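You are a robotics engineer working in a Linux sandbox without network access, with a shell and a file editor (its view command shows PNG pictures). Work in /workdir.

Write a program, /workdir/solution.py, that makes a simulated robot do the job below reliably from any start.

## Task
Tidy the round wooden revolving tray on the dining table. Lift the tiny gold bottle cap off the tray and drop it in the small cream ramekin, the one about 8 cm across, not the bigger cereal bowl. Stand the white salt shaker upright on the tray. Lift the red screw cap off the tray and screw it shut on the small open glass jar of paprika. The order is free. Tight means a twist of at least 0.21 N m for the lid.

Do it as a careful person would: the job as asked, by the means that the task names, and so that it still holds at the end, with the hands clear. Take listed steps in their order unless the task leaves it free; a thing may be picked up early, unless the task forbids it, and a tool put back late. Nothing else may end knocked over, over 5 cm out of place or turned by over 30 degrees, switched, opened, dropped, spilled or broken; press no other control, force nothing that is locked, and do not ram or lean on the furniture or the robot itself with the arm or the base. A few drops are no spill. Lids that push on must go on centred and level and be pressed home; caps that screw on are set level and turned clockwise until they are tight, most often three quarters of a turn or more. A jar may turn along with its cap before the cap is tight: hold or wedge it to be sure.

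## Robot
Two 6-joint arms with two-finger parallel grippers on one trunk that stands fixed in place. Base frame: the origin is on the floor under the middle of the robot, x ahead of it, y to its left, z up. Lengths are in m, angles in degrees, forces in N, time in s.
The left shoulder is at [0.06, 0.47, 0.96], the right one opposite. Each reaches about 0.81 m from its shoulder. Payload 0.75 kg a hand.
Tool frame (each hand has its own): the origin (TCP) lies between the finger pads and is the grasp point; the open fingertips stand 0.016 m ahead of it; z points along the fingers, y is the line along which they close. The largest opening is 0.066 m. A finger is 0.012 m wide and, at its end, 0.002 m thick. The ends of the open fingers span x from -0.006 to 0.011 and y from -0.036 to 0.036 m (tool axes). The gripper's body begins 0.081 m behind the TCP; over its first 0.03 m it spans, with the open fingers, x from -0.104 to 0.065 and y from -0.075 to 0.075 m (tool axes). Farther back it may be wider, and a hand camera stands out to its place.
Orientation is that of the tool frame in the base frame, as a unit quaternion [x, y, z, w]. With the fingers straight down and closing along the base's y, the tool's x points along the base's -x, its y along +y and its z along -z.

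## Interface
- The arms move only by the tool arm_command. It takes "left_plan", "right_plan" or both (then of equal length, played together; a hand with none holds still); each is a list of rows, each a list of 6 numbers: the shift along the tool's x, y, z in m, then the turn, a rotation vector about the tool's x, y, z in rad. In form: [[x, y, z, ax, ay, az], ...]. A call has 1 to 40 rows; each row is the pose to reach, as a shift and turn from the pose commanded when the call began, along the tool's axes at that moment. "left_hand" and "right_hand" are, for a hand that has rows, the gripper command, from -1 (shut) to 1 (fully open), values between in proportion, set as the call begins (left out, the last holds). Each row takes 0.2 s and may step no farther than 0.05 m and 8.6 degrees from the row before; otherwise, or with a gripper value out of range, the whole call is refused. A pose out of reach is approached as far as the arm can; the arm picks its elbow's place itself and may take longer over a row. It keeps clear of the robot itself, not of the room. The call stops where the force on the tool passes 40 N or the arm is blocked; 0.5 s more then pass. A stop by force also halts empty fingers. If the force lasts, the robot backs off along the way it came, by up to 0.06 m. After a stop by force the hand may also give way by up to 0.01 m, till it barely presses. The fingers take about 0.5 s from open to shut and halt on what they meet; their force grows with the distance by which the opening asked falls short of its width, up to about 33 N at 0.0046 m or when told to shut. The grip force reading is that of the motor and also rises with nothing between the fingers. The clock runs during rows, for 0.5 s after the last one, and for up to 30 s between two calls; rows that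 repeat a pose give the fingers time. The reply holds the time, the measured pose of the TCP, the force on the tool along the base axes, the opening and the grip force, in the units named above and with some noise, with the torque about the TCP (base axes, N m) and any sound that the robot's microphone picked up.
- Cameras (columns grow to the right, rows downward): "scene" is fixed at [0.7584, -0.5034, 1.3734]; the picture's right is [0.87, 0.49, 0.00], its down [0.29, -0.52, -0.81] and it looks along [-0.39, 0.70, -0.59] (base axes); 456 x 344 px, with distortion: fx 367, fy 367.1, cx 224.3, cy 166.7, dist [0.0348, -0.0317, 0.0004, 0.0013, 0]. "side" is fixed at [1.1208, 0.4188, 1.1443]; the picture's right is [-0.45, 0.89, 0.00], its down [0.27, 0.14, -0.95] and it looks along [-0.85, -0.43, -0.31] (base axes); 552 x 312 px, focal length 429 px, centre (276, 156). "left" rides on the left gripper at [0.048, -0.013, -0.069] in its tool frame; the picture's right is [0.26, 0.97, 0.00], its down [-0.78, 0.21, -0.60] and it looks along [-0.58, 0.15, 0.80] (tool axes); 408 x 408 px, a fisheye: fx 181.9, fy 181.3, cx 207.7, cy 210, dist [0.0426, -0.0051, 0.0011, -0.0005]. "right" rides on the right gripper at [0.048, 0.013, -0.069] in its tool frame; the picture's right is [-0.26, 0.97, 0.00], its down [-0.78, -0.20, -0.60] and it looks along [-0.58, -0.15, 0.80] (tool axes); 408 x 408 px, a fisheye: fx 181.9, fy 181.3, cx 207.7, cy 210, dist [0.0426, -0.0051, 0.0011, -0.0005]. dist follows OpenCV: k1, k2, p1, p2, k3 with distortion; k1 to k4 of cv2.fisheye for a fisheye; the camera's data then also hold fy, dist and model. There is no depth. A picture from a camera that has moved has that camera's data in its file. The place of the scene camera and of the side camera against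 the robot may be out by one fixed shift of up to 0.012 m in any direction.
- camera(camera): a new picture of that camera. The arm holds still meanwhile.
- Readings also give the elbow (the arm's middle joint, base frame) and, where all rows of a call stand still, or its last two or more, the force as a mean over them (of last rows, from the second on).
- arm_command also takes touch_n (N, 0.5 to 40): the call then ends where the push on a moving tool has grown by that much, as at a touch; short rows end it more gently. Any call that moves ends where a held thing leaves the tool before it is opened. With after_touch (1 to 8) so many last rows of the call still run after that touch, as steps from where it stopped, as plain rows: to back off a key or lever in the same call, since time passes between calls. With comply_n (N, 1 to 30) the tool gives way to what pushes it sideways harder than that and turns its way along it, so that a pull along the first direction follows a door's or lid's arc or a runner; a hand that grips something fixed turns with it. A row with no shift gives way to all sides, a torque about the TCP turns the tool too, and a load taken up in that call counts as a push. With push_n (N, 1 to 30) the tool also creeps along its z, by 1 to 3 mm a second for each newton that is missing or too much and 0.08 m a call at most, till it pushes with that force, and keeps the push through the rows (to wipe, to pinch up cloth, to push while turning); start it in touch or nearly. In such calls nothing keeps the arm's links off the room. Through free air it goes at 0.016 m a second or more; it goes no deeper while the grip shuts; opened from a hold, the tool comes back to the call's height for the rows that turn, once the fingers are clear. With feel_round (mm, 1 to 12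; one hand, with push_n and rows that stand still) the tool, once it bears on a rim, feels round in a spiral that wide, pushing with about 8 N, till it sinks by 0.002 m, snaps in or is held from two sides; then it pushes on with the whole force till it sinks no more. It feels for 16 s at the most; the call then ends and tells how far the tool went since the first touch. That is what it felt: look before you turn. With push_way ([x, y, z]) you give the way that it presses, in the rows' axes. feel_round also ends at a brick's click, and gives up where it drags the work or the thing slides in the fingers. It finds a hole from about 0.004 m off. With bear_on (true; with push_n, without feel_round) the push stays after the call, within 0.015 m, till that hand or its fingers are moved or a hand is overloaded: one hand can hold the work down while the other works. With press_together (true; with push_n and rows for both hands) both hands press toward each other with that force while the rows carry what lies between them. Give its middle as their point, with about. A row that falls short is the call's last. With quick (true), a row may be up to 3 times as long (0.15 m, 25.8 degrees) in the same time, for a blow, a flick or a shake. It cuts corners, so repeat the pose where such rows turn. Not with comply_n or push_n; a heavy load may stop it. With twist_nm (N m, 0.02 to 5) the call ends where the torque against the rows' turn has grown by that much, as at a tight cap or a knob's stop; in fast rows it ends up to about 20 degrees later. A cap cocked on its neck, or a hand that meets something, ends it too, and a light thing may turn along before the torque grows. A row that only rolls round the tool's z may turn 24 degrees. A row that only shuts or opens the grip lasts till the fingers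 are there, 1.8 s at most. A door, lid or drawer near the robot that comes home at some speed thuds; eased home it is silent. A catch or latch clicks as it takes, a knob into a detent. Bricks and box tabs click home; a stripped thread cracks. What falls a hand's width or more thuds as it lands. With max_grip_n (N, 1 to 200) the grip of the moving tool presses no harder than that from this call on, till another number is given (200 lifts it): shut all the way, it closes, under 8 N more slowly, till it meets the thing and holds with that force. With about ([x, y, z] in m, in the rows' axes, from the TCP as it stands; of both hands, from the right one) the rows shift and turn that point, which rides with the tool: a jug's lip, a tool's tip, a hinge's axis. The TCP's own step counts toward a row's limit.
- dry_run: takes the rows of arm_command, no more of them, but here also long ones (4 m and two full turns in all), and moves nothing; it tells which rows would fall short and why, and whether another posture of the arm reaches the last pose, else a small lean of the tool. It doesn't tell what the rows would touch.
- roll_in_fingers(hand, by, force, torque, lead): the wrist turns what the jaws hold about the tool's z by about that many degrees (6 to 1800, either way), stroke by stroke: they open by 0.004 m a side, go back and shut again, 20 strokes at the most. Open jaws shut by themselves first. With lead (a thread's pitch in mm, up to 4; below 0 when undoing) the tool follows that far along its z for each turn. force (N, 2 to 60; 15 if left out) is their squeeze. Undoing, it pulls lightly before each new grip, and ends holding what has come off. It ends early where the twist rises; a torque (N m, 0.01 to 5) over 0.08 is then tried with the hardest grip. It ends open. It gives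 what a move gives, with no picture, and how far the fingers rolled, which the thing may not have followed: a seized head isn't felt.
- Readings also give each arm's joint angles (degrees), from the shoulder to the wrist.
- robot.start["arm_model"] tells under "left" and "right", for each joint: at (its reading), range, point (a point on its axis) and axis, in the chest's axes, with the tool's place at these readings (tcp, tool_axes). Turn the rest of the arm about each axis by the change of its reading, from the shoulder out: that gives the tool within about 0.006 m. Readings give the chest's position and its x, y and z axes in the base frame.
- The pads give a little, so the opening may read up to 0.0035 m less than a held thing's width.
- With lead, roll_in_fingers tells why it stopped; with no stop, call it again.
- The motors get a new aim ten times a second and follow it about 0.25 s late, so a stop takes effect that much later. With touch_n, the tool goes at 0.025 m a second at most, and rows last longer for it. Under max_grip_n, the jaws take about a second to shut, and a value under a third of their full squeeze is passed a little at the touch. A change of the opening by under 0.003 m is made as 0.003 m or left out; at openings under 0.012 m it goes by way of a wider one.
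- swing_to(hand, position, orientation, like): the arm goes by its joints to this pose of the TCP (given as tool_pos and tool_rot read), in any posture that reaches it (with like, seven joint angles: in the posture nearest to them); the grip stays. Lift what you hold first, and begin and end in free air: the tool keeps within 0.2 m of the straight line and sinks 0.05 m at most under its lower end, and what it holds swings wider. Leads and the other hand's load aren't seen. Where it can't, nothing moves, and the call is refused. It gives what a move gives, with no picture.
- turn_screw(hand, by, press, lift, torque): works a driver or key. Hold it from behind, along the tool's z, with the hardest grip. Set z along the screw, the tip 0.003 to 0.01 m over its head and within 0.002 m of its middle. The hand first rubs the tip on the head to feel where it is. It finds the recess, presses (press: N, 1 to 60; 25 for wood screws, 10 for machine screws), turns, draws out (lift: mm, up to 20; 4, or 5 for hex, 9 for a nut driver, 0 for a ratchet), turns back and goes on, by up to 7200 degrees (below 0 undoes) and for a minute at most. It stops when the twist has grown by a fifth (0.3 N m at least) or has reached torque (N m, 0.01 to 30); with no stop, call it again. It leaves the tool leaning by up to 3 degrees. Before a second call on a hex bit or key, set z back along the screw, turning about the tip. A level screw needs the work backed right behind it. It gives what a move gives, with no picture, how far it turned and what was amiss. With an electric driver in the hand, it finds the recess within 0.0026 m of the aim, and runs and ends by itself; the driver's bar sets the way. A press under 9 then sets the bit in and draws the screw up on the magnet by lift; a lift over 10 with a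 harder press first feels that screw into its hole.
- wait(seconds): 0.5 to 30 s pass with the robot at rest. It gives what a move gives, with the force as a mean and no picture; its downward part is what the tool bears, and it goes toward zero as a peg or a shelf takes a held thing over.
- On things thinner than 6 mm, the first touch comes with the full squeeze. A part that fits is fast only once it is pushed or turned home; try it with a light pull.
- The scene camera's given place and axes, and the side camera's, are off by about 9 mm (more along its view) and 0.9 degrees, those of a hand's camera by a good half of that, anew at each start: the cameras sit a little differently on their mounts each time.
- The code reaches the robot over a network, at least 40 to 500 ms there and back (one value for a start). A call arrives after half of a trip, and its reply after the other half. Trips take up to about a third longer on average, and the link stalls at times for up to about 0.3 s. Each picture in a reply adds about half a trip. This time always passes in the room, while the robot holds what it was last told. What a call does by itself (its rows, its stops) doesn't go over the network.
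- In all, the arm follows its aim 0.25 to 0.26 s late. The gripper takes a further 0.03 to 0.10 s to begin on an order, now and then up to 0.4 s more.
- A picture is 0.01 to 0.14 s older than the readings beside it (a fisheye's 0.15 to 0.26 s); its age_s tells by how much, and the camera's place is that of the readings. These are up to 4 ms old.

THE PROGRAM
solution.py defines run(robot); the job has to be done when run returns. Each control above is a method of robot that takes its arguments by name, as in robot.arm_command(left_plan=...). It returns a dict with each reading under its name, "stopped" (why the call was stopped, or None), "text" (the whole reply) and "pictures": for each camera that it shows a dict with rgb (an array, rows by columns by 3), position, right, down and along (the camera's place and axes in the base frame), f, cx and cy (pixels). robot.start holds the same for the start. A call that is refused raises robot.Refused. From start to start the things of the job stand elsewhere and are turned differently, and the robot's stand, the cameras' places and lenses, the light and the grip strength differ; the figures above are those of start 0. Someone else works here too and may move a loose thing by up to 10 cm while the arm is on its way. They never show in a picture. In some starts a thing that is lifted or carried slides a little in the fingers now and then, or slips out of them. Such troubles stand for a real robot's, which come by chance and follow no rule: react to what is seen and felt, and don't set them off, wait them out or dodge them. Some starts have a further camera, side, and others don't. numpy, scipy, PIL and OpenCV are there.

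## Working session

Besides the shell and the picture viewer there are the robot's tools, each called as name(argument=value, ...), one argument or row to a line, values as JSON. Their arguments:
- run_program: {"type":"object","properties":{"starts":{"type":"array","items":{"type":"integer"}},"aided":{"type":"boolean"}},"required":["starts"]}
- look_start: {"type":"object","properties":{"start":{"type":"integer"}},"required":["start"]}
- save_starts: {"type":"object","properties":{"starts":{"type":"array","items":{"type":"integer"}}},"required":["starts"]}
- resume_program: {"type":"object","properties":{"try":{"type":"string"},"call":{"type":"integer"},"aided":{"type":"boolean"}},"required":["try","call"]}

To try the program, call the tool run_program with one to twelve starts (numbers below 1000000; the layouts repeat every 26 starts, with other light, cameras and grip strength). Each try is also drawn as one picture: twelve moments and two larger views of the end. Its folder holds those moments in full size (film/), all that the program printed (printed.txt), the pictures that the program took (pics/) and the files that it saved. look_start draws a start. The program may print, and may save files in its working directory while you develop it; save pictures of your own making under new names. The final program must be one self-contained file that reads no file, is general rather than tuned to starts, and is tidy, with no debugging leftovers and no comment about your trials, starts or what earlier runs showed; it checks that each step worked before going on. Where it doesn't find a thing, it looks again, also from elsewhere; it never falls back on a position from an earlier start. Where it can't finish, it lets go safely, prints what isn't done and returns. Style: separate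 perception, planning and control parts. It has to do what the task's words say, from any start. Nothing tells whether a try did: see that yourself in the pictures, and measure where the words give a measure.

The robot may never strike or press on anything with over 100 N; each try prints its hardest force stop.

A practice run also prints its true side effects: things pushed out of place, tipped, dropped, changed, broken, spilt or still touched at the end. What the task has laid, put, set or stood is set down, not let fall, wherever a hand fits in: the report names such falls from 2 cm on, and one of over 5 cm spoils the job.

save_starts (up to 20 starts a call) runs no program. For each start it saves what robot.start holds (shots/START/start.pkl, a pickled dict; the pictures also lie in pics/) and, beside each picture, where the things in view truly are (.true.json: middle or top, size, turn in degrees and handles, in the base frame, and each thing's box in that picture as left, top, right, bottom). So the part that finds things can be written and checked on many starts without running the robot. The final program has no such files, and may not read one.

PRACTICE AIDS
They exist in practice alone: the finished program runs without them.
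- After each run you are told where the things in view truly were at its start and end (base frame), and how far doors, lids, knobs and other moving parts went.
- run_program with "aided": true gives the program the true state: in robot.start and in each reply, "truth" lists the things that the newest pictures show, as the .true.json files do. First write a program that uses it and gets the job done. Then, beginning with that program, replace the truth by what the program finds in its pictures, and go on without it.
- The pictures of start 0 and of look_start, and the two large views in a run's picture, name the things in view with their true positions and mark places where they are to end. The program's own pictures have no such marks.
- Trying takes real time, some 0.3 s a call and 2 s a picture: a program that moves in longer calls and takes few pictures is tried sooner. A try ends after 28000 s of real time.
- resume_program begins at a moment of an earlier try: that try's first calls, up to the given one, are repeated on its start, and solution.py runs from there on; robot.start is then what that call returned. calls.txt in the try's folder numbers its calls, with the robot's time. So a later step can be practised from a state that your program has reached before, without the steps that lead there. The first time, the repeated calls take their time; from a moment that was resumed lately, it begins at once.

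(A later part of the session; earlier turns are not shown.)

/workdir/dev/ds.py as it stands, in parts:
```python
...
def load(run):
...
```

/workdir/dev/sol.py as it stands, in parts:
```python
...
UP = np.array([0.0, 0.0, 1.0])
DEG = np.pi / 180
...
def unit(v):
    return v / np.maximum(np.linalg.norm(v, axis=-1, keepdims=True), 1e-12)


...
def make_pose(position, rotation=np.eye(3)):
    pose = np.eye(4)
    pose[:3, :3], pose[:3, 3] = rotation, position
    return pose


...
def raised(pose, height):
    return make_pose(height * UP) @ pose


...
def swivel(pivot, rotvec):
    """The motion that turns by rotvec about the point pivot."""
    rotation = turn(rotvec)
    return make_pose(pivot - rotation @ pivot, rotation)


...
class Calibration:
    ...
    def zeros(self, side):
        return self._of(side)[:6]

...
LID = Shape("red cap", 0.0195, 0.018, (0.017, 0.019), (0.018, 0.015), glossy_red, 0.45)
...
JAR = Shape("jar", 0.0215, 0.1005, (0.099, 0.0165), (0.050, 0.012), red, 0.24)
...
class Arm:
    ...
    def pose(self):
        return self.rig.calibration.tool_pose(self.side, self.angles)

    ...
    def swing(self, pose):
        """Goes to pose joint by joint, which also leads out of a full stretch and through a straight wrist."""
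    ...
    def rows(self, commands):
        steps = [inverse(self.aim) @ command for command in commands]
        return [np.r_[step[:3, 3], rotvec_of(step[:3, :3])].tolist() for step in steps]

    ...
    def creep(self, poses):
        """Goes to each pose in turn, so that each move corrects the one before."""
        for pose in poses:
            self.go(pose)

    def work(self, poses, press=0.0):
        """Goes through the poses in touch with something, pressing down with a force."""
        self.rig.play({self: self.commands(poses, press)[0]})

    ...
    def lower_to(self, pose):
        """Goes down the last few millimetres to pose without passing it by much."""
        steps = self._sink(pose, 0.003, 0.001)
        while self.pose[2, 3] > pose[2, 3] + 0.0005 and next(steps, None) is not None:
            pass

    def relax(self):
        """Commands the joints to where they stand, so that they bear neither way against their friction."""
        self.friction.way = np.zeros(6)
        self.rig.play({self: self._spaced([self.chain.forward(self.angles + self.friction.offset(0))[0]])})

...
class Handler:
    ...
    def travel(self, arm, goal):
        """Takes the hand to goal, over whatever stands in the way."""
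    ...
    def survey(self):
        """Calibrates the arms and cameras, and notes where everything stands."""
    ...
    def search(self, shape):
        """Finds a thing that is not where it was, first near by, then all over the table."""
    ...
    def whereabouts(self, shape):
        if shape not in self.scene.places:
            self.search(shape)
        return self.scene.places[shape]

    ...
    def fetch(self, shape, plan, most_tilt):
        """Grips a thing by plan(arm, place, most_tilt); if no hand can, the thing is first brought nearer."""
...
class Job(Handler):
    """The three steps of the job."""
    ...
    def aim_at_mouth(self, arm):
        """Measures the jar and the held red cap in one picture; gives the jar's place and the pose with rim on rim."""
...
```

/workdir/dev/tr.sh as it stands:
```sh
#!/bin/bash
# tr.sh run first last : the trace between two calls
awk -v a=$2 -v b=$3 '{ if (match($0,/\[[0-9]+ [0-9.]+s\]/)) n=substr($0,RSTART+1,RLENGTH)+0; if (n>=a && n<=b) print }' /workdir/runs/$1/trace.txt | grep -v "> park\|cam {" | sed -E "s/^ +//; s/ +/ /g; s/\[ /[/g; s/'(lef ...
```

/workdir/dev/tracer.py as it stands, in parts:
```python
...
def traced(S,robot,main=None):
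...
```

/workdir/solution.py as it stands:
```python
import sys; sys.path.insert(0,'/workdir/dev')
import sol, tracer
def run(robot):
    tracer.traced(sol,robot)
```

```bash
cd /workdir/dev; ./tr.sh 027_start1 36 100 150; cat seats.py | head -40
```

```text
[37 48.5s] arm17 r p[308.5 -469.5 329.3] t0 y0 l0 F[12 1 4] T0.03 g66.0 
= survey_shots -> .
= fit() -> 4617
= best_place(tray) -> ([456. -190. 0.] 0.581) err [6. 4.]
= best_place(red cap) -> ([402. -122. 27.] 0.821) err [2. 2.]
= best_place(bottle cap) -> ([484. -222. 27.] 0.616) err [5. 4.]
= best_place(ramekin) -> ([592. 80. 0.] 0.693) err [-1. 5.]
= best_place(salt shaker) -> ([432. -410. 0.] 0.775) err [7. 2.]
= best_place(jar) -> ([318. 62. 0.] 0.461) err [0. 3.]
> close_jar()
> seat_lid()
> fetch(red cap 39)
> pick(red cap)
> approach(red cap)
[38 81.7s] arm13 r p[401.1 -125.2 136.9] t9 y0 l-0 F[-13 -14 1] T-0.09 g66.0 
[39 82.9s] arm3 r p[401.5 -121.8 133.2] t9 y0 l-0 F[-9 -9 1] T-0.01 g66.0 
= best_place(red cap) -> ([402. -121. 27.] 0.799) err [2. 3.]
[41 85.3s] arm3 r p[401. -121.8 133.2] t9 y0 l0 F[-14 -14 -1] T0.06 g66.0 
[42 87.0s] arm5 r p[402.4 -121.2 83.4] t9 y-0 l0 F[4 4 7] T-0.04 g66.0 
= best_place(red cap) -> ([402. -121. 27.] 0.761) err [2. 3.]
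= approach -> Choice(28 right t9 y-0)
> straddle_flat(right red cap P[401.1 -121.9 42.9])
[44 88.6s] arm2 {h: 0.64} r p[401.7 -121.5 81. ] t9 y-0 l0 F[3 4 6] T-0.06 g54.1 
[45 90.0s] arm4 r p[401.4 -122.6 60.5] t9 y-0 l0 F[4 3 6] T-0.04 g54.1 
[46 91.2s] arm3 r p[400.8 -123. 53.6] t9 y-0 l0 F[3 3 6] T-0.04 g54.1 
[47 92.2s] arm2 r p[400.5 -123.4 50.4] t9 y-0 l0 F[4 4 6] T-0.01 g54.1 
[48 93.2s] arm2 r p[400.5 -123.1 47.4] t9 y-0 l0 F[2 3 6] T0.00 g54.1 
[49 94.2s] arm2 r p[400.6 -122.9 43.5] t9 y-0 l0 F[2 1 6] T-0.03 g54.1 
[50 95.3s] arm2 r p[400.9 -122.6 41.6] t9 y-0 l-0 F[3 3 8] T-0.05 g54.1 
[51 96.4s] arm2 r p[401.8 -121.9 41.7] t9 y-0 l-0 F[4 2 11] T-0.07 g54.1 
[52 97.6s] arm3 r p[400.2 -123.3 50.7] t8 y0 l-0 F[-2 -3 -9] T-0.03 g54.1 
= best_place(red cap) -> ([402. -121. 27.] 0.726) err [2. 3.]
= pinpoint(red cap [402. -121. 27.]) -> [400.8 -119.8 27. ]
[54 99.1s] arm3 r p[400.1 -119.5 54.8] t9 y-1 l-0 F[2 0 -8] T-0.02 g54.1 
[55 100.3s] arm3 r p[398.8 -122. 48.6] t9 y-1 l-0 F[2 5 6] T0.01 g54.1 
[56 101.3s] arm2 r p[400.8 -120.8 46.9] t9 y-0 l0 F[-12 -12 5] T0.02 g54.1 
[57 102.3s] arm2 r p[401.2 -120.2 46.9] t9 y-0 l0 F[-12 -12 4] T-0.04 g54.1 
[58 103.3s] arm2 r p[401.7 -119.8 46.8] t9 y-0 l0 F[-3 -2 5] T0.00 g54.1 
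[59 104.3s] arm2 r p[402.5 -119.4 46.3] t10 y-0 l0 F[1 0 5] T0.00 g54.1 
[60 105.4s] arm2 r p[401.6 -120.1 43.9] t9 y-0 l0 F[-5 -4 4] T0.02 g54.1 
[61 106.6s] arm2 {h: -1.0} r p[401.6 -120.2 43.8] t9 y-0 l0 F[-1 -1 6] T-0.04 g37.9 
= pick -> Choice(28 right t9 y-0)
= fetch -> Choice(28 right t9 y-0)
> aim_at_mouth(right)
[62 107.9s] arm3 r p[400.9 -120.6 56.8] t9 y-0 l0 F[-2 -3 -9] T-0.05 g37.9 
[63 111.1s] arm13 r p[380. 77.1 91.6] t11 y-54 l18 F[-16 -28 0] T-0.06 g37.9 
[64 112.7s] arm5 r p[378.9 77.6 141.9] t11 y-54 l18 F[-2 -4 -8] T0.12 g37.9 
[65 114.0s] arm3 r p[378.5 77.5 146.6] t11 y-54 l18 F[19 31 0] T0.08 g37.9 
= best_place(jar) -> ([319. 62. 0.] 0.804) err [1. 3.]
= jar_axis([319. 62. 0.]) -> [318.5 61.7 0. ]
= lid_from_above(P[378.1 83.5 130.9]) -> P[379.5 83.9 129.8]
= aim_at_mouth -> ([318.5 61.7 0. ] P[318.8 60.5 117.3])
[67 116.9s] arm10 r p[319.5 60.4 139.2] t9 y0 l-0 F[9 20 -3] T-0.04 g37.9 
[68 118.2s] arm3 r p[318.4 59.6 130.9] t9 y0 l-0 F[-7 -12 1] T0.02 g37.9 
[69 119.4s] arm3 r p[319. 59.5 127.1] t9 y0 l-0 F[3 7 5] T-0.00 g37.9 
[70 120.6s] arm3 r p[319.7 60.5 126.3] t9 y0 l-0 F[3 6 6] T0.02 g37.9 
[71 121.6s] arm2 r p[319.4 60. 123.1] t9 y0 l-0 F[4 7 6] T0.04 g37.9 
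[72 122.7s] arm2 r p[318.7 60.1 119.7] t9 y0 l-0 F[4 7 6] T0.05 g37.9 
[73 123.7s] arm2 r p[318.9 60.3 118.4] t9 y0 l-0 F[3 4 5] T0.07 g37.9 
[74 124.7s] arm2 r p[318.7 61.4 116.8] t9 y0 l-0 F[2 3 8] T0.07 g37.9 
[75 125.7s] arm2 r p[318.3 62.6 116.6] t10 y0 l0 F[4 7 10] T0.04 g37.9 
[76 127.1s] arm4 r p[318.9 60.4 138.5] t9 y0 l0 F[-1 0 -8] T-0.01 g37.9 
> aim_at_mouth(right)
[77 129.8s] arm10 r p[377.4 75.9 137. ] t11 y-54 l18 F[18 30 0] T-0.01 g37.9 
[78 131.0s] arm3 r p[377.7 76.6 146.5] t11 y-54 l18 F[1 2 -8] T-0.06 g37.9 
= best_place(jar) -> ([318.5 61.7 0. ] 0.814) err [0.5 2.7]
= jar_axis([318.5 61.7 0. ]) -> [318.5 61.7 0. ]
= lid_from_above(P[377.3 82.6 130.8]) -> P[378.6 82.8 129.8]
= aim_at_mouth -> ([318.5 61.7 0. ] P[318.7 60.6 117.3])
[80 134.0s] arm10 r p[319.7 60.2 139.1] t9 y0 l-0 F[15 31 0] T-0.04 g37.9 
[81 135.2s] arm3 r p[319.3 60.8 136.3] t9 y0 l-0 F[3 6 6] T0.03 g37.9 
[82 136.5s] arm3 r p[319.1 60.1 129. ] t9 y0 l-0 F[3 7 7] T0.03 g37.9 
[83 137.7s] arm3 r p[318.2 60.5 121.9] t9 y-0 l0 F[1 1 5] T0.00 g37.9 
[84 138.8s] arm2 r p[318.4 60.4 117.2] t9 y0 l0 F[4 8 5] T-0.06 g37.9 
[85 139.8s] arm2 r p[318.3 62.6 116.7] t10 y0 l0 F[11 24 12] T-0.01 g37.9 
[86 141.4s] arm4 r p[318.3 58.8 138.5] t9 y0 l-0 F[-2 -3 -10] T0.02 g37.9 
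> aim_at_mouth(right)
[87 144.0s] arm10 r p[377.3 76.6 134.9] t11 y-54 l18 F[12 18 -3] T-0.03 g37.9 
[88 145.2s] arm3 r p[378.7 77.6 148.5] t11 y-54 l18 F[4 7 -7] T-0.06 g37.9 
= best_place(jar) -> ([318.5 61.7 0. ] 0.780) err [0.5 2.7]
= jar_axis([318.5 61.7 0. ]) -> [318.5 61.7 0. ]
= lid_from_above(P[378.3 83.5 132.8]) -> P[379.4 83.8 131.9]
= aim_at_mouth -> ([318.5 61.7 0. ] P[318.8 60.6 117.3])
[90 148.3s] arm10 r p[320.6 60.7 143.4] t9 y0 l-0 F[11 21 -2] T-0.03 g37.9 
[91 149.5s] arm3 r p[318.4 59.3 136.1] t9 y0 l0 F[3 6 6] T0.03 g37.9 
[92 150.8s] arm3 r p[319.2 59.5 125.3] t8 y0 l-0 F[-13 -26 -1] T-0.01 g37.9 
[93 152.0s] arm3 r p[319.1 60.5 121.1] t9 y0 l0 F[10 22 0] T0.09 g37.9 
[94 153.0s] arm2 r p[320.9 60.8 118.3] t9 y0 l0 F[2 7 6] T-0.04 g37.9 
[95 154.0s] arm2 r p[321. 60.9 116.8] t10 y0 l0 F[7 14 12] T-0.02 g37.9 
[96 155.0s] arm2 r p[321.5 62.1 116.6] t10 y0 l0 F[8 15 15] T-0.01 g37.9 
[97 156.5s] arm4 r p[320.6 60.6 139.3] t9 y0 l0 F[-1 -4 -9] T-0.01 g37.9 
> aim_at_mouth(right)
[98 159.1s] arm10 r p[378.1 76.8 139. ] t11 y-54 l18 F[16 27 -2] T-0.00 g37.9 
[99 160.3s] arm3 r p[377.6 77.4 146.2] t11 y-54 l18 F[-2 -4 -9] T0.12 g37.9 
= best_place(jar) -> ([318.5 62.7 0. ] 0.815) err [0.5 3.7]
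= jar_axis([318.5 62.7 0. ]) -> [318.7 62.3 0. ]
= lid_from_above(P[377.2 83.3 130.5]) -> P[378.8 84.2 129.4]
= aim_at_mouth -> ([318.7 62.3 0. ] P[319.2 60.6 117.3])
import sys,re,pickle,glob,numpy as np
np.set_printoptions(precision=1,suppress=True)
for r in sorted(glob.glob('/workdir/runs/'+sys.argv[1])):
    try: D=pickle.load(open(r+'/log.pkl','rb'))
    except Exception: continue
    T={}; TT=[]
    for n,kw,x in D['log']:
        for t in x.get('truth') or []: T[t['name']]=t
        TT.append(dict(T))
    L=open(r+'/trace.txt').read().split('\n'); o=[]; seat=None; last=None; fit=np.zeros(3); he=dict(D['extra'])
    for l in L:
        m=re.search(r'lid_from_above\(P\[([^\]]*)\]\) -> P\[([^\]]*)\]',l)
        if m: fit=np.array(m.group(2).split(),float)-np.array(m.group(1).split(),float)
        m=re.search(r'= aim_at_mouth -> .*P\[([^\]]*)\]',l)
        if m: seat=float(m.group(1).split()[2]); last=None; continue
        m=re.search(r'\[(\d+) [\d.]+s\] arm\d+ +([lr]) p\[([^\]]*)\]',l)
        if seat is not None:
            z=float(m.group(3).split()[2]) if m else None
            if last and ('withdraw' in l or 'TROUBLE' in l or (m and z>last[1]+8)):
                t=TT[last[0]]; e=(np.array(t['lid']['centre'])-t['spice jar']['centre'])*1000 if t else np.zeros(3)
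                o.append('dz %.1f fitz %.1f felt %.1f true %s'%(last[1]-seat+fit[2],fit[2],1000*he[last[0]]['left' if last[2]=='l' else 'right'],e)); seat=None
            elif m: last=(int(m.group(1)),z,m.group(2))
    print(r.split('/')[-1],' | '.join(o))
```

```bash
cd /workdir/dev; python3 - <<'E'
import pickle,re,numpy as np
np.set_printoptions(precision=1,suppress=True)
r='/workdir/runs/027_start1'
D=pickle.load(open(r+'/log.pkl','rb')); T={}; TT=[]
for n,kw,x in D['log']:
    for t in x.get('truth') or []: T[t['name']]=t
    TT.append(dict(T))
L=open(r+'/trace.txt').read().split('\n'); seat=None; last=None
for l in L:
    m=re.search(r'= aim_at_mouth -> \(\[([^\]]*)\].*P\[([^\]]*)\]',l)
    if m: seat=np.array(m.group(2).split(),float); jar=np.array(m.group(1).split(),float); last=None; continue
    m=re.search(r'\[(\d+) [\d.]+s\] arm\d+ +([lr]) p\[([^\]]*)\]',l)
    if seat is not None:
        p=np.array(m.group(3).split(),float) if m else None
        if last and ('withdraw' in l or 'TROUBLE' in l or (m and p[2]>last[1][2]+8)):
            t=TT[last[0]-1]; e=(np.array(t['lid']['centre'])-t['spice jar']['centre'])*1000
            print(last[0],'aim',(last[1]-seat),'true lid-jar',e,'jar est',jar[:2]-1000*np.array(t['spice jar']['centre'])[:2]); seat=None
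        elif m: last=(int(m.group(1)),p,m.group(2))
E
python3 seats.py '027*'
```

```text
75 aim [-0.5  2.1 -0.7] true lid-jar [ 0.  0. 59.] jar est [0.5 2.7]
85 aim [-0.4  2.  -0.6] true lid-jar [ 0. -1. 59.] jar est [0.5 2.7]
96 aim [ 2.7  1.5 -0.7] true lid-jar [ 3.  0. 59.] jar est [0.5 2.7]
107 aim [-1.8 -0.3  0. ] true lid-jar [-1. -2. 60.] jar est [0.7 3.3]
119 aim [ 1.5  2.9 -0.6] true lid-jar [ 2.  1. 59.] jar est [0.7 3. ]
130 aim [ 0.9  0.6 -0.4] true lid-jar [ 1. -1. 60.] jar est [0.7 3. ]
142 aim [-0.5  0.2 -3.5] true lid-jar [ 0. -1. 57.] jar est [0.7 2.8]
154 aim [ 1.2  0.1 -0.7] true lid-jar [ 2. -1. 59.] jar est [1.2 2.8]
166 aim [ 0.9  0.4 -0.6] true lid-jar [ 1.  0. 59.] jar est [0.4 3.3]
177 aim [ 2.6  2.6 -0.6] true lid-jar [ 3.  1. 59.] jar est [0.7 3. ]
190 aim [-0.8 -2.1 -0.3] true lid-jar [-1. -4. 59.] jar est [0.5 2.7]
202 aim [ 0.7  4.4 -0.7] true lid-jar [ 1.  3. 59.] jar est [1.  3.1]
213 aim [ 0.8 -0.4 -0.6] true lid-jar [ 1. -3. 59.] jar est [0.7 2.3]
224 aim [-1.   1.7 -0.6] true lid-jar [-2.  0. 59.] jar est [0.7 3.2]
235 aim [ 1.7 -1.5 -0.4] true lid-jar [ 2. -4. 59.] jar est [1.  2.4]
248 aim [ 0.6  1.  -0.7] true lid-jar [ 1. -2. 59.] jar est [0.7 2. ]
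296 aim [ 0.8  2.5 -2.1] true lid-jar [ 1.  2. 58.] jar est [0.9 3.3]
307 aim [1.8 1.4 0.8] true lid-jar [ 0. -1. 60.] jar est [-0.2  2.6]
318 aim [3.1 1.3 0.7] true lid-jar [ 3. -1. 60.] jar est [1.1 2.6]
329 aim [-0.8  0.6  0.9] true lid-jar [-2. -2. 61.] jar est [0.7 2.4]
345 aim [  3.    3.2 -10.5] true lid-jar [ 1.  3. 47.] jar est [-0.2  4.4]
027_start1 dz -1.8 fitz -1.1 felt -2.0 true [ 0.  1. 59.] | dz -1.6 fitz -1.0 felt -2.0 true [ 0.  0. 59.] | dz -1.6 fitz -0.9 felt -2.0 true [ 3.  0. 59.] | dz -1.1 fitz -1.1 felt -2.0 true [-1. -1. 60.] | dz -1.9 fitz -1.3 felt -2.0 true [ 2.  1. 59.] | dz -2.0 fitz -1.6 felt -2.0 true [ 1. -1. 59.] | dz -4.8 fitz -1.3 felt -2.0 true [ 0. -1. 56.] | dz -1.2 fitz -0.5 felt -2.0 true [ 2. -1. 59.] | dz -1.8 fitz -1.2 felt -2.0 true [ 1.  0. 59.] | dz -2.2 fitz -1.6 felt -2.0 true [ 3.  1. 59.] | dz -2.2 fitz -1.9 felt -2.0 true [-1. -4. 59.] | dz -1.8 fitz -1.1 felt -2.0 true [ 1.  3. 59.] | dz -2.0 fitz -1.4 felt -2.0 true [ 0. -3. 59.] | dz -1.8 fitz -1.2 felt -2.0 true [-1.  1. 59.] | dz -1.7 fitz -1.3 felt -2.0 true [ 3. -3. 59.] | dz -2.2 fitz -1.5 felt -2.0 true [ 1. -1. 59.] | dz -2.7 fitz -0.6 felt -1.9 true [ 2.  2. 58.] | dz -1.7 fitz -2.5 felt -1.9 true [ 1. -1. 60.] | dz -1.3 fitz -2.0 felt -1.9 true [ 3.  0. 60.] | dz -1.4 fitz -2.3 felt -1.9 true [-1. -1. 60.] | dz -12.4 fitz -1.9 felt -1.9 true [ 1.  2. 47.]
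027_start10 dz -10.7 fitz 0.6 felt 0.4 true [ 0.  0. 48.]
027_start17 dz 14.2 fitz -1.4 felt 2.4 true [ 1.  2. 76.] | dz -2.8 fitz -1.1 felt 2.4 true [ 1.  0. 59.] | dz -2.0 fitz -0.7 felt 2.4 true [ 4. -1. 60.] | dz -14.3 fitz -1.3 felt 2.4 true [ 0.  1. 48.]
027_start22 dz -11.0 fitz 1.3 felt 0.0 true [ 1.  0. 48.]
```

```bash
cd /workdir/dev; cat > pecks.py <<'E'
import pickle,re,sys,glob,numpy as np
np.set_printoptions(precision=1,suppress=True,linewidth=200)
for r in sorted(glob.glob('/workdir/runs/'+sys.argv[1])):
    try: D=pickle.load(open(r+'/log.pkl','rb'))
    except Exception: continue
    T={}; TT=[]
    for n,kw,x in D['log']:
        for t in x.get('truth') or []: T[t['name']]=t
        TT.append(dict(T))
    L=open(r+'/trace.txt').read().split('\n'); seat=None; rows=[]; print(r[-12:])
    for l in L:
        m=re.search(r'= aim_at_mouth -> \(\[([^\]]*)\].*P\[([^\]]*)\]',l)
        if m: seat=np.array(m.group(2).split(),float); rows=[]; continue
        m=re.search(r'\[(\d+) [\d.]+s\] arm\d+ +([lr]) p\[([^\]]*)\].*F\[([^\]]*)\]',l)
        if seat is not None:
            p=np.array(m.group(3).split(),float) if m else None
            if len(rows)>3 and ('withdraw' in l or 'TROUBLE' in l or 'hand' in l or (m and p[2]>rows[-1][1][2]+8)):
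                o=[]
                for k,q,F in rows:
                    if q[2]-seat[2]<4:
                        t=TT[k]; e=(np.array(t['lid']['centre'])-t['spice jar']['centre'])*1000 if 'lid' in t else np.zeros(3)
                        o.append('%s(%d %d)F%d'%(q-seat,*np.round(e[:2]),F[2]))
                print(' ',rows[-1][0],' '.join(o)); seat=None
            elif m: rows.append((int(m.group(1)),p,np.array(m.group(4).split(),float)))
E
python3 pecks.py '027*'; python3 pecks.py '026*' | cut -c1-170
```

```text
s/027_start1
  75 [-0.1 -0.4  2.4](0 -1)F6 [ 0.1 -0.2  1.1](0 -1)F5 [-0.1  0.9 -0.5](0 0)F8 [-0.5  2.1 -0.7](0 1)F10
  85 [-0.3 -0.2 -0.1](0 -1)F5 [-0.4  2.  -0.6](0 0)F12
  96 [ 0.3 -0.1  3.8](1 -1)F0 [2.1 0.2 1. ](2 -1)F6 [ 2.2  0.3 -0.5](3 0)F12 [ 2.7  1.5 -0.7](3 0)F15
  107 [-1.6 -1.2  1.2](-1 -2)F0 [-2.2 -0.9 -0.2](-1 -2)F2 [-1.8 -0.3  0. ](-1 -1)F4
  119 [1.4 1.2 1.5](2 0)F6 [ 1.4  1.4 -0.8](2 1)F7 [ 1.5  2.9 -0.6](2 1)F14
  130 [-0.1 -1.6  1.7](0 -2)F4 [ 0.3 -0.8 -0.1](1 -1)F8 [ 0.9  0.6 -0.4](1 -1)F12
  142 [-1.1 -0.2  0.2](-1 -1)F0 [-0.5  0.3 -3. ](0 -1)F1 [-0.5  0.2 -3.5](0 -1)F6
  154 [ 0.3 -1.8  2.3](1 -2)F6 [ 0.7 -1.1  0.6](2 -1)F7 [ 1.1  0.  -0.6](2 -1)F7 [ 1.2  0.1 -0.7](2 -1)F11
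  166 [ 1.  -0.1  2.8](1 -1)F5 [ 0.9  0.5 -0.6](1 0)F3 [ 0.9  0.4 -0.6](1 0)F7
  177 [2.3 2.1 2.2](3 1)F7 [ 2.4  1.8 -0.7](3 1)F7 [ 2.6  2.6 -0.6](3 1)F10
  190 [-1.3 -2.7 -0.2](-1 -4)F2 [-0.8 -2.1 -0.3](-1 -4)F6
  202 [-0.5  2.1  1.8](0 1)F4 [0.  2.9 0.3](1 2)F7 [ 0.6  3.5 -0.9](1 3)F12 [ 0.7  4.4 -0.7](1 3)F13
  213 [-0.9 -4.2  3.5](-1 -5)F2 [-0.4 -2.6  1.2](0 -3)F4 [ 0.2 -1.3 -0.3](1 -3)F8 [ 0.8 -0.4 -0.6](0 -3)F12
  224 [-2.3  0.9  2.4](-1 1)F5 [-2.2  0.7 -0.1](-2 0)F4 [-1.   1.7 -0.6](-1 1)F9
  235 [ 1.7 -2.5 -0.3](2 -4)F6 [ 1.7 -1.5 -0.4](3 -3)F7
  248 [ 0.7 -0.2  1.3](1 -1)F6 [ 1.  -0.1 -0.6](1 -2)F11 [ 0.6  1.  -0.7](1 -1)F11
  296 [0.4 1.  3.1](1 0)F-2 [0.1 1.9 1.6](1 2)F6 [ 0.7  2.3 -1.3](1 2)F12 [ 0.8  2.5 -2.1](2 2)F12
  307 [0.6 0.1 2.2](0 -2)F-2 [1.6 1.2 0.9](0 -1)F9 [1.8 1.4 0.8](1 -1)F9
  318 [ 2.2 -0.2  3.9](2 -2)F6 [2.4 0.5 0.8](3 -1)F9 [3.1 1.3 0.7](3 0)F8
  329 [-1.5 -0.6  1.6](-2 -2)F5 [-0.8  0.6  0.9](-1 -1)F10
  345 [0.6 0.4 3.9](0 -1)F4 [0.7 1.7 1.7](1 0)F3 [ 1.   1.7 -2. ](1 0)F7 [ 1.   1.7 -4.1](1 0)F6 [ 1.1  1.8 -6.8](1 0)F6 [  1.    1.7 -10.1](1 0)F6 [  1.7   2.  -11.2](0 0)F10 [  2.1   2.5 -11.3](1 3)F13 [  3.    3.2 -10.5](1 2)F0
/027_start10
  76 [0.3 0.3 3.3](0 0)F8 [ 0.7  0.1 -0.2](0 0)F8 [ 1.  -0.2 -3.9](1 0)F8 [ 0.2 -0.5 -6.3](0 -1)F8 [ 0.5 -0.5 -8.6](0 -1)F7 [  0.1  -0.3 -11.3](0 0)F14 [  0.5  -0.6 -11.4](0 0)F23 [  0.8  -0.7 -11.3](0 0)F2
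/027_start17
  72 [0.  0.2 1.8](0 1)F7 [ 0.7  0.1 -1.2](1 1)F7 [ 1.  -1.1 -1.5](1 1)F16
  83 [0.1 0.4 1.5](1 1)F7 [ 0.7 -0.2 -1.7](1 1)F10 [ 0.8 -1.5 -1.7](1 0)F15
  94 [ 1.8 -0.7  2.1](3 -1)F6 [ 2.1 -0.9 -1.2](3 -1)F7 [ 2.8 -1.4 -1.3](4 -1)F16
  111 [-0.9 -0.3  3.6](0 0)F7 [-0.8  0.2  0.2](0 1)F8 [-0.8  0.2 -1.8](0 1)F8 [-0.8  0.2 -4.8](0 1)F8 [-0.5  0.  -7.9](0 1)F8 [ -0.6   0.5 -10.7](0 1)F7 [ -0.5   0.5 -13. ](0 1)F13 [  0.5  -0.8 -13.2](0 1)F16 [  0.5  -0.9 -13. ](0 1)F-4
/027_start22
  78 [ 0.3 -0.2  2.3](0 0)F7 [ 0.8 -0.5 -0.9](0 0)F7 [ 0.8 -0.9 -3.7](0 0)F7 [ 0.8 -0.8 -6.7](0 0)F7 [  0.7  -0.7 -10. ](0 0)F7 [  1.   -1.1 -12.1](0 0)F12 [  2.2  -1.6 -12.3](1 0)F20 [  2.2  -1.6 -12.3](1 0)F3
s/026_start1
  75 [0.5 0.1 1.4](1 0)F-3 [ 0.6  0.4 -1.8](1 0)F10 [ 0.7  0.7 -1.8](1 1)F12
  85 [-0.7 -0.8  2.6](0 -1)F2 [-0.2 -0.1  0.4](0 -1)F-2 [-0.4  0.9 -1.9](0 -1)F6 [-0.1  1.  -1.8](0 0)F10
  95 [ 1.6 -0.5  1.5](2 -2)F4 [2.  0.7 1.1](3 0)F7
  111 [-0.7 -0.4  3.3](0 -1)F5 [-0.5 -0.2 -0.5](0 -1)F6 [-0.6 -0.3 -3.6](0 -1)F6 [-0.6 -0.4 -6.1](0 -1)F6 [ -0.3  -0.2 -11. ](1 1)F5 [ -0.5  -0.6 -13. ](1 0)F12 [ -0.1  -
/026_start10
  56 [-0.2  0.   0.3](-1 0)F8 [-0.5  0.2 -3.2](-1 0)F8 [-0.2 -0.1 -5.6](-1 0)F7 [-0.1  0.3 -8.1](0 0)F7 [-0.3  0.2 -9.4](0 0)F18 [ 1.1 -0.8 -9.3](0 0)F28
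/026_start11
  55 [0.8 0.  0.5](0 0)F6 [ 0.   0.7 -2.9](0 0)F7 [ 0.3  0.2 -5.2](0 0)F7 [ 0.5  0.1 -7.8](0 0)F6 [  0.2   0.4 -10. ](1 0)F12 [  2.1  -0.5 -10. ](2 -1)F25
/026_start17
  53 [0.5 0.6 3.5](1 1)F8 [0.8 0.1 0.6](1 1)F8 [ 0.3  0.9 -2.3](1 2)F6 [ 0.7  0.6 -5.3](1 1)F7 [ 0.9 -0.4 -5.9](2 0)F13
  66 [ 0.  -0.3  3. ](1 0)F5 [ 0.6 -1.2  1. ](1 -1)F7 [ 0.5 -0.2 -2.1](1 0)F7 [ 1.3 -0.7 -4.9](2 0)F7 [ 1.5 -0.8 -6.4](2 -1)F13 [ 2.6 -2.  -6.2](2 -1)F16
/026_start19
  51 [1.  0.1 0.9](2 1)F4 [1.  1.  0.9](2 1)F9
  62 [-1.1 -0.6  3.9](-1 0)F4 [-1.2 -0.9 -0.4](-1 -1)F5 [-0.9 -0.5 -1.2](0 0)F5
  72 [ 2.1 -0.3  2.4](3 0)F4 [ 2.2 -0.3  1.7](3 0)F6
  82 [-1.8 -0.3 -0.7](-1 0)F0 [-1.4 -0.6 -1.2](-1 -1)F3
  94 [1.1 1.  3.2](2 1)F5 [1.4 0.9 1.6](2 1)F7 [2.2 1.7 0.4](3 2)F8 [2.7 2.5 0.6](3 2)F10
  104 [-0.8 -1.3  2.8](0 -1)F6 [-0.1 -0.8  0.9](1 -1)F6 [ 0.2 -0.3  0.8](1 -1)F7
  114 [0.4 0.4 3. ](1 0)F-2 [0.4 1.8 2.1](1 1)F6
  123 [-0.1 -1.7  3.6](1 -2)F3 [ 0.9 -1.1  0.7](2 -1)F1 [1.8 0.6 0.5](2 0)F10
  134 [ 2.2 -0.1  3.2](3 0)F5 [2.7 0.5 2.1](3 0)F6 [2.8 1.3 0.8](4 1)F6 [3.3 2.7 0.9](4 1)F11
  149 [-1.3 -0.3  3. ](0 0)F6 [-1.5 -0.2 -0.6](0 0)F5 [-1.3 -0.2 -2.5](0 0)F5 [-1.3 -0.1 -5.1](0 0)F5 [-1.3  0.  -8.7](0 0)F6 [ -0.9   0.2 -10.6](1 1)F7 [ -0.6   0.6 -10.
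/026_start21
  74 [-0.4  0.1  3.3](-1 -1)F8 [-0.6  0.1  0.3](-1 0)F8 [-0.1 -0.3 -2.5](0 -1)F7 [-0.1 -0.4 -5.6](-1 -1)F8 [-0.5 -0.1 -8.4](-1 -1)F7 [ -0.4  -0.5 -12.5](0 0)F3 [ -0.3  -0
/026_start22
  54 [ 0.2 -0.2  3.2](0 0)F7 [ 0.5  0.2 -0.1](0 0)F7 [-0.1  0.4 -3. ](-1 1)F7 [ 0.7  0.6 -5.9](0 1)F7 [ 0.2  1.  -9.4](0 -1)F5 [ 0.5  1.  -9.7](0 -1)F15
s/026_start6
```

```bash
cd /workdir/dev; cat exp2.py; sed -n 60,70p ../runs/027_start1/calls.txt | cut -c1-150; ls *.py
```

```text
import sys,pickle; sys.path.insert(0,'/workdir/dev')
import numpy as np
def resumed_start(robot,run):
    D=pickle.load(open(f'/workdir/runs/{run}/log.pkl','rb')); st=dict(D['log'][0][2]); new=robot.start
    for n,kw,r in D['log']:
        if r.get('time',0)>new.get('time',1e9)+1e-6: break
        st.update(r)
    st.update(new); st['arm_model']=D['log'][0][2]['arm_model']; st['chest position']=D['log'][0][2]['chest position']
    class R:
        start=st; Refused=robot.Refused
        def __getattr__(s,n): return getattr(robot,n)
    return R(),D
60 105.4 s arm_command
61 106.6 s arm_command
62 107.9 s arm_command
63 111.1 s arm_command
64 112.7 s arm_command
65 114.0 s arm_command
66 114.0 s camera
67 116.9 s arm_command
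68 118.2 s arm_command
69 119.4 s arm_command
70 120.6 s arm_command
beside.py
crop.py
devsol.py
ds.py
epi.py
errfit.py
exp.py
exp2.py
geo.py
h2.py
h3.py
holdmap.py
jt.py
kin0.py
lag.py
lag2.py
lay.py
lib0.py
mont.py
ortho.py
pecks.py
plantest.py
rec.py
replay.py
rimtest.py
seats.py
sfm.py
sheet.py
sol.py
sol_019.py
sol_020.py
study.py
summary.py
survtest.py
tl.py
tracer.py
```

```bash
cd /workdir/dev; cat > exp3.py <<'E'
import sys; sys.path.insert(0,'/workdir/dev')
import sol as S, tracer, numpy as np
from sol import *
def rel(rec):
    t=rec.truth; return ((np.array(t['lid']['centre'])-t['spice jar']['centre'])*1000).round().astype(int), (np.array(t['spice jar']['centre'])*1000).round().astype(int)
def hooked(seat,mouth,tilt,out,depth):
    f=unit(np.cross(seat[:3,1],UP)); f*=np.sign(-f@seat[:3,0])
    return make_pose(-out*f-depth*UP)@swivel(mouth-0.017*f,tilt*DEG*np.cross(f,UP))@seat
def main(rec):
    job=Job(rec); job.survey(); job.whereabouts(JAR)
    arm=job.fetch(LID,job.scene.lid_transfer,39).arm
    for mode in MODES:
      for off in ((0,0),(1.5,0),(-1.5,0),(0,1.5),(0,-1.5)):
        jar,seat=job.aim_at_mouth(arm); o=np.r_[off,0]/1000; seat=make_pose(o)@seat; mouth=jar+JAR.height*UP+o; j0=rel(rec)[1]; note=''
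        if mode=='hook':
            top=hooked(seat,mouth,12,0.0025,0)
            job.travel(arm,raised(top,0.018)); arm.creep(raised(top,h) for h in (0.012,0.007,0.002))
            for a in ((12,0.0025,0.002),(12,0.001,0.005),(9,-0.001,0.006),(5,-0.002,0.007),(0,-0.002,0.008)):
                arm.work([hooked(seat,mouth,*a)]); note+=' %s'%rel(rec)[0]
            arm.work([raised(seat,-0.011)]); arm.work([raised(seat,-0.014)])
            print(mode,off,'depth %.1f'%(1000*(seat[2,3]-arm.pose[2,3])),rel(rec)[0],'jar',rel(rec)[1]-j0,note)
            arm.relax(); arm.creep(raised(arm.pose,h) for h in (0.005,0.012,0.03))
        else:
            job.travel(arm,raised(seat,0.022)); arm.creep(raised(seat,h) for h in (0.016,0.011,0.006,0.002))
            r=rec.arm_command(**{arm.side+'_plan':[[0]*6]*3},push_n=6,feel_round=3,push_way=(-arm.aim[2,:3]).tolist()); job.rig.readings.update(r)
            print(mode,off,'depth %.1f'%(1000*(seat[2,3]-arm.pose[2,3])),rel(rec)[0],'jar',rel(rec)[1]-j0,[l for l in r['text'].split('\n') if not l.startswith(('left','right','chest','time'))])
            up=arm.aim[2,:3]
            r=rec.arm_command(**{arm.side+'_plan':[list(up*h)+[0]*3 for h in (0.01,0.02,0.03,0.04,0.05,0.06)]}); job.rig.readings.update(r)
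            arm.swing(raised(seat,0.05))
MODES=('hook','feel')
def run(robot): tracer.traced(S,robot,main)
E
cp exp3.py ../solution.py
```

```text
(no output)
```

run_program(
  starts=[1,17],
  aided=true,
)

```text
start 1: the program ran to its end; ended at 144 s after 90 calls; force stops 0; side effects: spice jar was pushed out of place; spice jar/cap is still touched; picture: runs/028_start1/film.png
truly, at the start (base frame, m): bottle cap middle [0.479, -0.226, 0.78], turned 80.0 degrees; ramekin middle [0.593, 0.075, 0.77], turned -78.0 degrees; salt shaker middle [0.425, -0.412, 0.791], turned -17.0 degrees; middle of the revolving tray top [0.45, -0.194, 0.777], turned 0.0 degrees; spice jar middle [0.318, 0.059, 0.8], turned 132.0 degrees; lid middle [0.4, -0.124, 0.786], turned 0.0 degrees; revolving tray top middle [0.45, -0.194, 0.772], turned to -0.0 degrees (shut 0.0, open 360.0)
truly, at the end (base frame, m): bottle cap middle [0.48, -0.225, 0.78], turned 81.0 degrees; ramekin middle [0.593, 0.075, 0.77], turned -78.0 degrees; salt shaker middle [0.425, -0.412, 0.791], turned -17.0 degrees; middle of the revolving tray top [0.45, -0.194, 0.777], turned 1.0 degrees; spice jar middle [0.32, 0.063, 0.894], turned 133.0 degrees; lid middle [0.319, 0.061, 0.941], turned 20.0 degrees; revolving tray top middle [0.45, -0.194, 0.772], turned to 1.2 degrees (shut 0.0, open 360.0)
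truly, parts that move: revolving tray top turns from 0 (shut) to 360 (open) degrees: -0 at the start, -1.8 to 1.2 on the way, 1.2 at the end
hook (0, 0) depth 12.5 [ 0  0 48] jar [ 1 -1  0]  [-2 -5 62] [-1 -4 58] [ 0 -2 56] [ 0 -1 54] [ 1  1 50]
[90] T: the hand with the red cap does not get at the jar
Traceback (most recent call last):
  File "/workdir/dev/tracer.py", line 76, in traced
    try: (main or S.run)(rec)
         ~~~~~~~~~~~~~~~^^^^^
  File "solution.py", line 14, in main
    jar,seat=job.aim_at_mouth(arm); o=np.r_[off,0]/1000; seat=make_pose(o)@seat; mouth=jar+JAR.height*UP+o; j0=rel(rec)[1]; note=''
             ~~~~~~~~~~~~~~~~^^^^^
  File "/workdir/dev/tracer.py", line 53, in h
    try: r=g(*a,**k)
           ~^^^^^^^^
  File "/workdir/dev/sol.py", line 1642, in aim_at_mouth
    raise Trouble("the hand with the red cap does not get at the jar")
sol.Trouble: the hand with the red cap does not get at the jar

calls 91 pics 28 time 144

start 17: the program ran to its end; ended at 363 s after 216 calls; force stops 0; side effects: spice jar/cap is still touched; picture: runs/028_start17/film.png
truly, at the start (base frame, m): bottle cap middle [0.615, -0.065, 0.78], turned 32.0 degrees; ramekin middle [0.344, 0.356, 0.77], turned -169.0 degrees; salt shaker middle [0.626, -0.145, 0.791], turned 140.0 degrees; middle of the revolving tray top [0.589, 0.047, 0.777], turned 45.0 degrees; spice jar middle [0.29, 0.188, 0.8], turned 37.0 degrees; lid middle [0.504, 0.061, 0.786], turned 45.0 degrees; revolving tray top middle [0.589, 0.047, 0.772], turned to -0.0 degrees (shut 0.0, open 360.0)
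truly, at the end (base frame, m): bottle cap middle [0.619, -0.064, 0.78], turned 34.0 degrees; ramekin middle [0.344, 0.356, 0.77], turned -169.0 degrees; salt shaker middle [0.626, -0.145, 0.791], turned 140.0 degrees; middle of the revolving tray top [0.589, 0.047, 0.777], turned 47.0 degrees; spice jar middle [0.295, 0.181, 0.8], turned 40.0 degrees; lid middle [0.293, 0.184, 0.901], turned 37.0 degrees; revolving tray top middle [0.589, 0.047, 0.772], turned to 1.9 degrees (shut 0.0, open 360.0); blue dish cloth middle [0.621, 0.438, 0.751], its own corners [[0.843, 0.448, 0.751], [0.62, 0.652, 0.752], [0.41, 0.432, 0.751], [0.633, 0.227, 0.751]], 100% lying open
truly, parts that move: revolving tray top turns from 0 (shut) to 360 (open) degrees: -0 at the start, -0.1 to 1.9 on the way, 1.9 at the end
hook (0, 0) depth 10.1 [ 1 -1 50] jar [ 2 -1  1]  [-1  5 62] [-1  4 59] [ 0  1 59] [ 1  0 59] [ 2 -2 58]
hook (1.5, 0) depth 10.6 [ 1  1 50] jar [ 1 -1  0]  [ 0  5 64] [ 0  1 62] [ 0  2 57] [ 1  0 55] [ 2  0 52]
hook (-1.5, 0) depth 11.2 [ 0  0 49] jar [ 0 -1  0]  [-3  4 62] [-2  3 60] [-1  2 58] [ 0  1 55] [ 0  0 53]
hook (0, 1.5) depth 11.6 [-1  0 49] jar [ 3 -1  0]  [-2  5 61] [-1  5 59] [-1  3 58] [ 1  1 58] [ 1  0 52]
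hook (0, -1.5) depth 11.4 [ 0  0 49] jar [ 1 -3  0]  [-1  1 65] [-2  2 65] [ 0  1 58] [ 1  0 54] [ 1 -1 52]
feel (0, 0) depth 0.7 [ 0 -1 60] jar [-1  0  0] ['the left tool went since the first touch: [-0.001, -0.0013, -0.0006]']
feel (1.5, 0) depth 1.9 [ 2  0 59] jar [ 0 -1  0] ['the left tool went since the first touch: [-0.0001, -0.0008, -0.0009]']
feel (-1.5, 0) depth 9.5 [-1  1 52] jar [0 0 0] ['the left tool went since the first touch: [-0.0019, 0.0017, -0.0081]', 'stopped in row 3 (left hand): it sank and bears again, or is held from two sides; the commanded pose is now the measured one']
feel (0, 1.5) depth 1.4 [ 2  1 59] jar [-1  1  1] ['the left tool went since the first touch: [-0.0011, 0.0015, -0.003]']
feel (0, -1.5) depth 3.1 [ 2 -3 59] jar [0 1 0] ['the left tool went since the first touch: [-0.0003, 0.0005, -0.0016]']
calls 217 pics 38 time 362
```

```bash
cd /workdir/dev; python3 - <<'E'
s=open('exp3.py').read()
a=s.index("    for mode in MODES:"); b=s.index("MODES=(")
s=s[:a]+'''    for off in ((0,0),(2.5,0),(-2.5,0),(0,2.5),(0,-2.5),(-2,-2),(2,2)):
        jar,seat=job.aim_at_mouth(arm); o=np.r_[off,0]/1000; seat=make_pose(o)@seat; mouth=jar+JAR.height*UP+o; j0=rel(rec)[1]; note=''
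        top=hooked(seat,mouth,12,0.003,0)
        job.travel(arm,raised(top,0.018)); arm.creep(raised(top,h) for h in (0.012,0.007,0.002))
        for leg in ([(12,0.003,0.003)],[(12,0.0005,0.005),(12,-0.0015,0.006)],[(8,-0.0015,0.0065),(4,-0.0015,0.007),(0,-0.0015,0.007)]):
            arm.work([hooked(seat,mouth,*a) for a in leg],press=2); note+=' %s'%rel(rec)[0]
        arm.work([raised(seat,-0.007)],press=2)
        print(off,'depth %.1f'%(1000*(seat[2,3]-arm.pose[2,3])),rel(rec)[0],'jar',rel(rec)[1]-j0,note)
        arm.relax(); arm.creep(raised(arm.pose,h) for h in (0.005,0.012,0.03))
        if rel(rec)[1][2]>805: return
'''+s[b:]
open('exp3.py','w').write(s)
E
cp exp3.py ../solution.py
```

```text
(no output)
```

run_program(
  starts=[1,19,10],
  aided=true,
)

```text
start 1: the program ran to its end; ended at 248 s after 165 calls; force stops 0; side effects: spice jar/cap is still touched; picture: runs/029_start1/film.png
truly, at the start (base frame, m): bottle cap middle [0.479, -0.226, 0.78], turned 80.0 degrees; ramekin middle [0.593, 0.075, 0.77], turned -78.0 degrees; salt shaker middle [0.425, -0.412, 0.791], turned -17.0 degrees; middle of the revolving tray top [0.45, -0.194, 0.777], turned 0.0 degrees; spice jar middle [0.318, 0.059, 0.8], turned 132.0 degrees; lid middle [0.4, -0.124, 0.786], turned 0.0 degrees; revolving tray top middle [0.45, -0.194, 0.772], turned to -0.0 degrees (shut 0.0, open 360.0)
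truly, at the end (base frame, m): bottle cap middle [0.481, -0.224, 0.78], turned 84.0 degrees; ramekin middle [0.593, 0.075, 0.77], turned -78.0 degrees; salt shaker middle [0.425, -0.412, 0.791], turned -17.0 degrees; middle of the revolving tray top [0.45, -0.194, 0.777], turned 3.0 degrees; spice jar middle [0.318, 0.06, 0.8], turned 131.0 degrees; lid middle [0.321, 0.066, 0.908], turned 21.0 degrees; revolving tray top middle [0.45, -0.194, 0.772], turned to 3.4 degrees (shut 0.0, open 360.0)
truly, parts that move: revolving tray top turns from 0 (shut) to 360 (open) degrees: -0 at the start, -0.4 to 3.4 on the way, 3.4 at the end
(0, 0) depth 0.2 [ 0 -2 59] jar [1 4 1]  [-3 -7 58] [-3 -5 57] [ 0 -2 59]
(2.5, 0) depth 0.4 [ 0 -1 59] jar [1 4 1]  [-1 -7 59] [-1 -4 58] [ 1 -1 59]
(-2.5, 0) depth 0.5 [ 0 -1 59] jar [2 4 1]  [-4 -6 59] [-2 -5 58] [-1 -1 59]
(0, 2.5) depth 0.7 [ 0  0 58] jar [2 4 1]  [-2 -5 57] [-1 -3 56] [ 0  0 58]
(0, -2.5) depth 0.0 [-2 -5 59] jar [2 4 1]  [ -3 -11  58] [-3 -8 58] [-2 -5 59]
(-2, -2) depth 0.3 [-2 -4 59] jar [2 3 1]  [-4 -9 57] [-3 -7 57] [-1 -4 59]
(2, 2) depth 0.7 [ 0  1 58] jar [2 4 1]  [-1 -5 59] [-1 -3 58] [ 1  1 59]
calls 166 pics 32 time 248

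start 19: the program ran to its end; ended at 192 s after 116 calls; force stops 0; side effects: spice jar was pushed out of place; spice jar/cap is still touched; picture: runs/029_start19/film.png
truly, at the start (base frame, m): bottle cap middle [0.534, -0.175, 0.78], turned -52.0 degrees; ramekin middle [0.572, 0.074, 0.77], turned 168.0 degrees; salt shaker middle [0.432, -0.359, 0.791], turned -30.0 degrees; middle of the revolving tray top [0.45, -0.16, 0.777], turned 0.0 degrees; spice jar middle [0.426, 0.036, 0.8], turned -63.0 degrees; lid middle [0.4, -0.09, 0.786], turned 0.0 degrees; revolving tray top middle [0.45, -0.16, 0.772], turned to -0.0 degrees (shut 0.0, open 360.0); sugar tin lid middle [0.7, -0.45, 0.831], turned 0.0 degrees
truly, at the end (base frame, m): bottle cap middle [0.534, -0.175, 0.78], turned -52.0 degrees; ramekin middle [0.572, 0.074, 0.77], turned 168.0 degrees; salt shaker middle [0.432, -0.359, 0.791], turned -30.0 degrees; middle of the revolving tray top [0.45, -0.16, 0.777], turned 0.0 degrees; spice jar middle [0.425, 0.038, 0.843], turned -62.0 degrees; lid middle [0.426, 0.038, 0.891], turned 6.0 degrees; revolving tray top middle [0.45, -0.16, 0.772], turned to 0.1 degrees (shut 0.0, open 360.0); blue dish cloth middle [0.749, -0.129, 0.751], its own corners [[0.913, -0.279, 0.751], [0.899, 0.023, 0.752], [0.595, 0.015, 0.751], [0.609, -0.287, 0.751]], 100% lying open
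truly, parts that move: revolving tray top turns from 0 (shut) to 360 (open) degrees: -0 at the start, -0.1 to 0.1 on the way, 0.1 at the end
(0, 0) depth 0.9 [ 1 -1 58] jar [4 3 1]  [-4 -6 57] [-2 -4 57] [ 1  0 58]
(2.5, 0) depth 0.4 [ 4  2 59] jar [0 1 0]  [ 2 -3 63] [ 4 -1 61] [ 5  3 58]
(-2.5, 0) depth -0.3 [-3 -2 59] jar [3 2 1]  [-6 -6 59] [-4 -4 58] [-2 -3 59]
(0, 2.5) depth 11.3 [ 0 -1 48] jar [0 3 0]  [-2 -3 57] [-1  0 53] [ 0 -1 48]
calls 117 pics 29 time 191

start 10: the program ran to its end; ended at 244 s after 182 calls; force stops 0; side effects: spice jar/cap is still touched; picture: runs/029_start10/film.png
truly, at the start (base frame, m): bottle cap middle [0.414, 0.113, 0.78], turned -63.0 degrees; ramekin middle [0.337, 0.393, 0.77], turned 47.0 degrees; salt shaker middle [0.542, -0.068, 0.791], turned -60.0 degrees; middle of the revolving tray top [0.436, 0.201, 0.777], turned 45.0 degrees; spice jar middle [0.285, 0.315, 0.8], turned -52.0 degrees; lid middle [0.351, 0.215, 0.786], turned 45.0 degrees; revolving tray top middle [0.436, 0.201, 0.772], turned to -0.0 degrees (shut 0.0, open 360.0); blue dish cloth middle [0.621, 0.438, 0.751], its own corners [[0.843, 0.448, 0.751], [0.619, 0.652, 0.752], [0.41, 0.432, 0.751], [0.633, 0.228, 0.751]], 100% lying open
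truly, at the end (base frame, m): bottle cap middle [0.416, 0.112, 0.78], turned -63.0 degrees; ramekin middle [0.337, 0.393, 0.77], turned 47.0 degrees; salt shaker middle [0.542, -0.068, 0.791], turned -60.0 degrees; middle of the revolving tray top [0.437, 0.2, 0.777], turned 45.0 degrees; spice jar middle [0.286, 0.314, 0.8], turned -50.0 degrees; lid middle [0.286, 0.314, 0.898], turned 48.0 degrees; revolving tray top middle [0.437, 0.2, 0.772], turned to -0.1 degrees (shut 0.0, open 360.0); blue dish cloth middle [0.621, 0.438, 0.751], its own corners [[0.843, 0.448, 0.751], [0.619, 0.652, 0.752], [0.41, 0.432, 0.751], [0.633, 0.228, 0.751]], 100% lying open
truly, parts that move: revolving tray top turns from 0 (shut) to 360 (open) degrees: -0 at the start, -0.2 to 0.4 on the way, -0.1 at the end
(0, 0) depth 1.4 [ 2 -1 56] jar [ 2 -2  1]  [-6  4 57] [-3  1 57] [ 1 -1 57]
(2.5, 0) depth 8.7 [ 1  0 50] jar [0 0 0]  [-4  3 57] [-1  1 56] [ 2  0 51]
(-2.5, 0) depth -0.1 [-2  1 58] jar [ 4 -4  1]  [-9  5 58] [-6  3 58] [-2  0 58]
(0, 2.5) depth -0.4 [-1  1 58] jar [ 4 -2  1]  [-5  7 59] [-4  4 58] [-1  2 58]
(0, -2.5) depth 8.0 [ 1  0 51] jar [-1 -3  0]  [-5  1 60] [-1  0 53] [ 0  0 50]
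(-2, -2) depth 8.4 [-1  0 50] jar [-1 -1  0]  [-7  1 59] [-3  1 57] [ 1 -1 56]
(2, 2) depth 8.9 [-1  0 50] jar [2 2 0]  [-3  5 59] [ 0  2 55] [ 2  2 50]
calls 183 pics 33 time 244
```

```bash
cd /workdir/dev; python3 - <<'E'
s=open('exp3.py').read()
a=s.index("        top=hooked("); b=s.index("        print(off")
s=s[:a]+'''        top=hooked(seat,mouth,18,0.003,0.003)
        job.travel(arm,raised(top,0.022)); arm.creep(raised(top,h) for h in (0.014,0.008,0.004)); arm.lower_to(top); note+=' %s'%rel(rec)[0]
        for leg in ([(18,0.0,0.003),(18,-0.0025,0.0035)],[(14,-0.0025,0.004),(10,-0.0025,0.0045)],[(5,-0.0025,0.005),(0,-0.0025,0.006)]):
            arm.work([hooked(seat,mouth,*a) for a in leg]); note+=' %s'%rel(rec)[0]
        arm.work([hooked(seat,mouth,0,-0.0005,0.008)])
'''+s[b:]
open('exp3.py','w').write(s)
E
cp exp3.py ../solution.py
```

```text
(no output)
```

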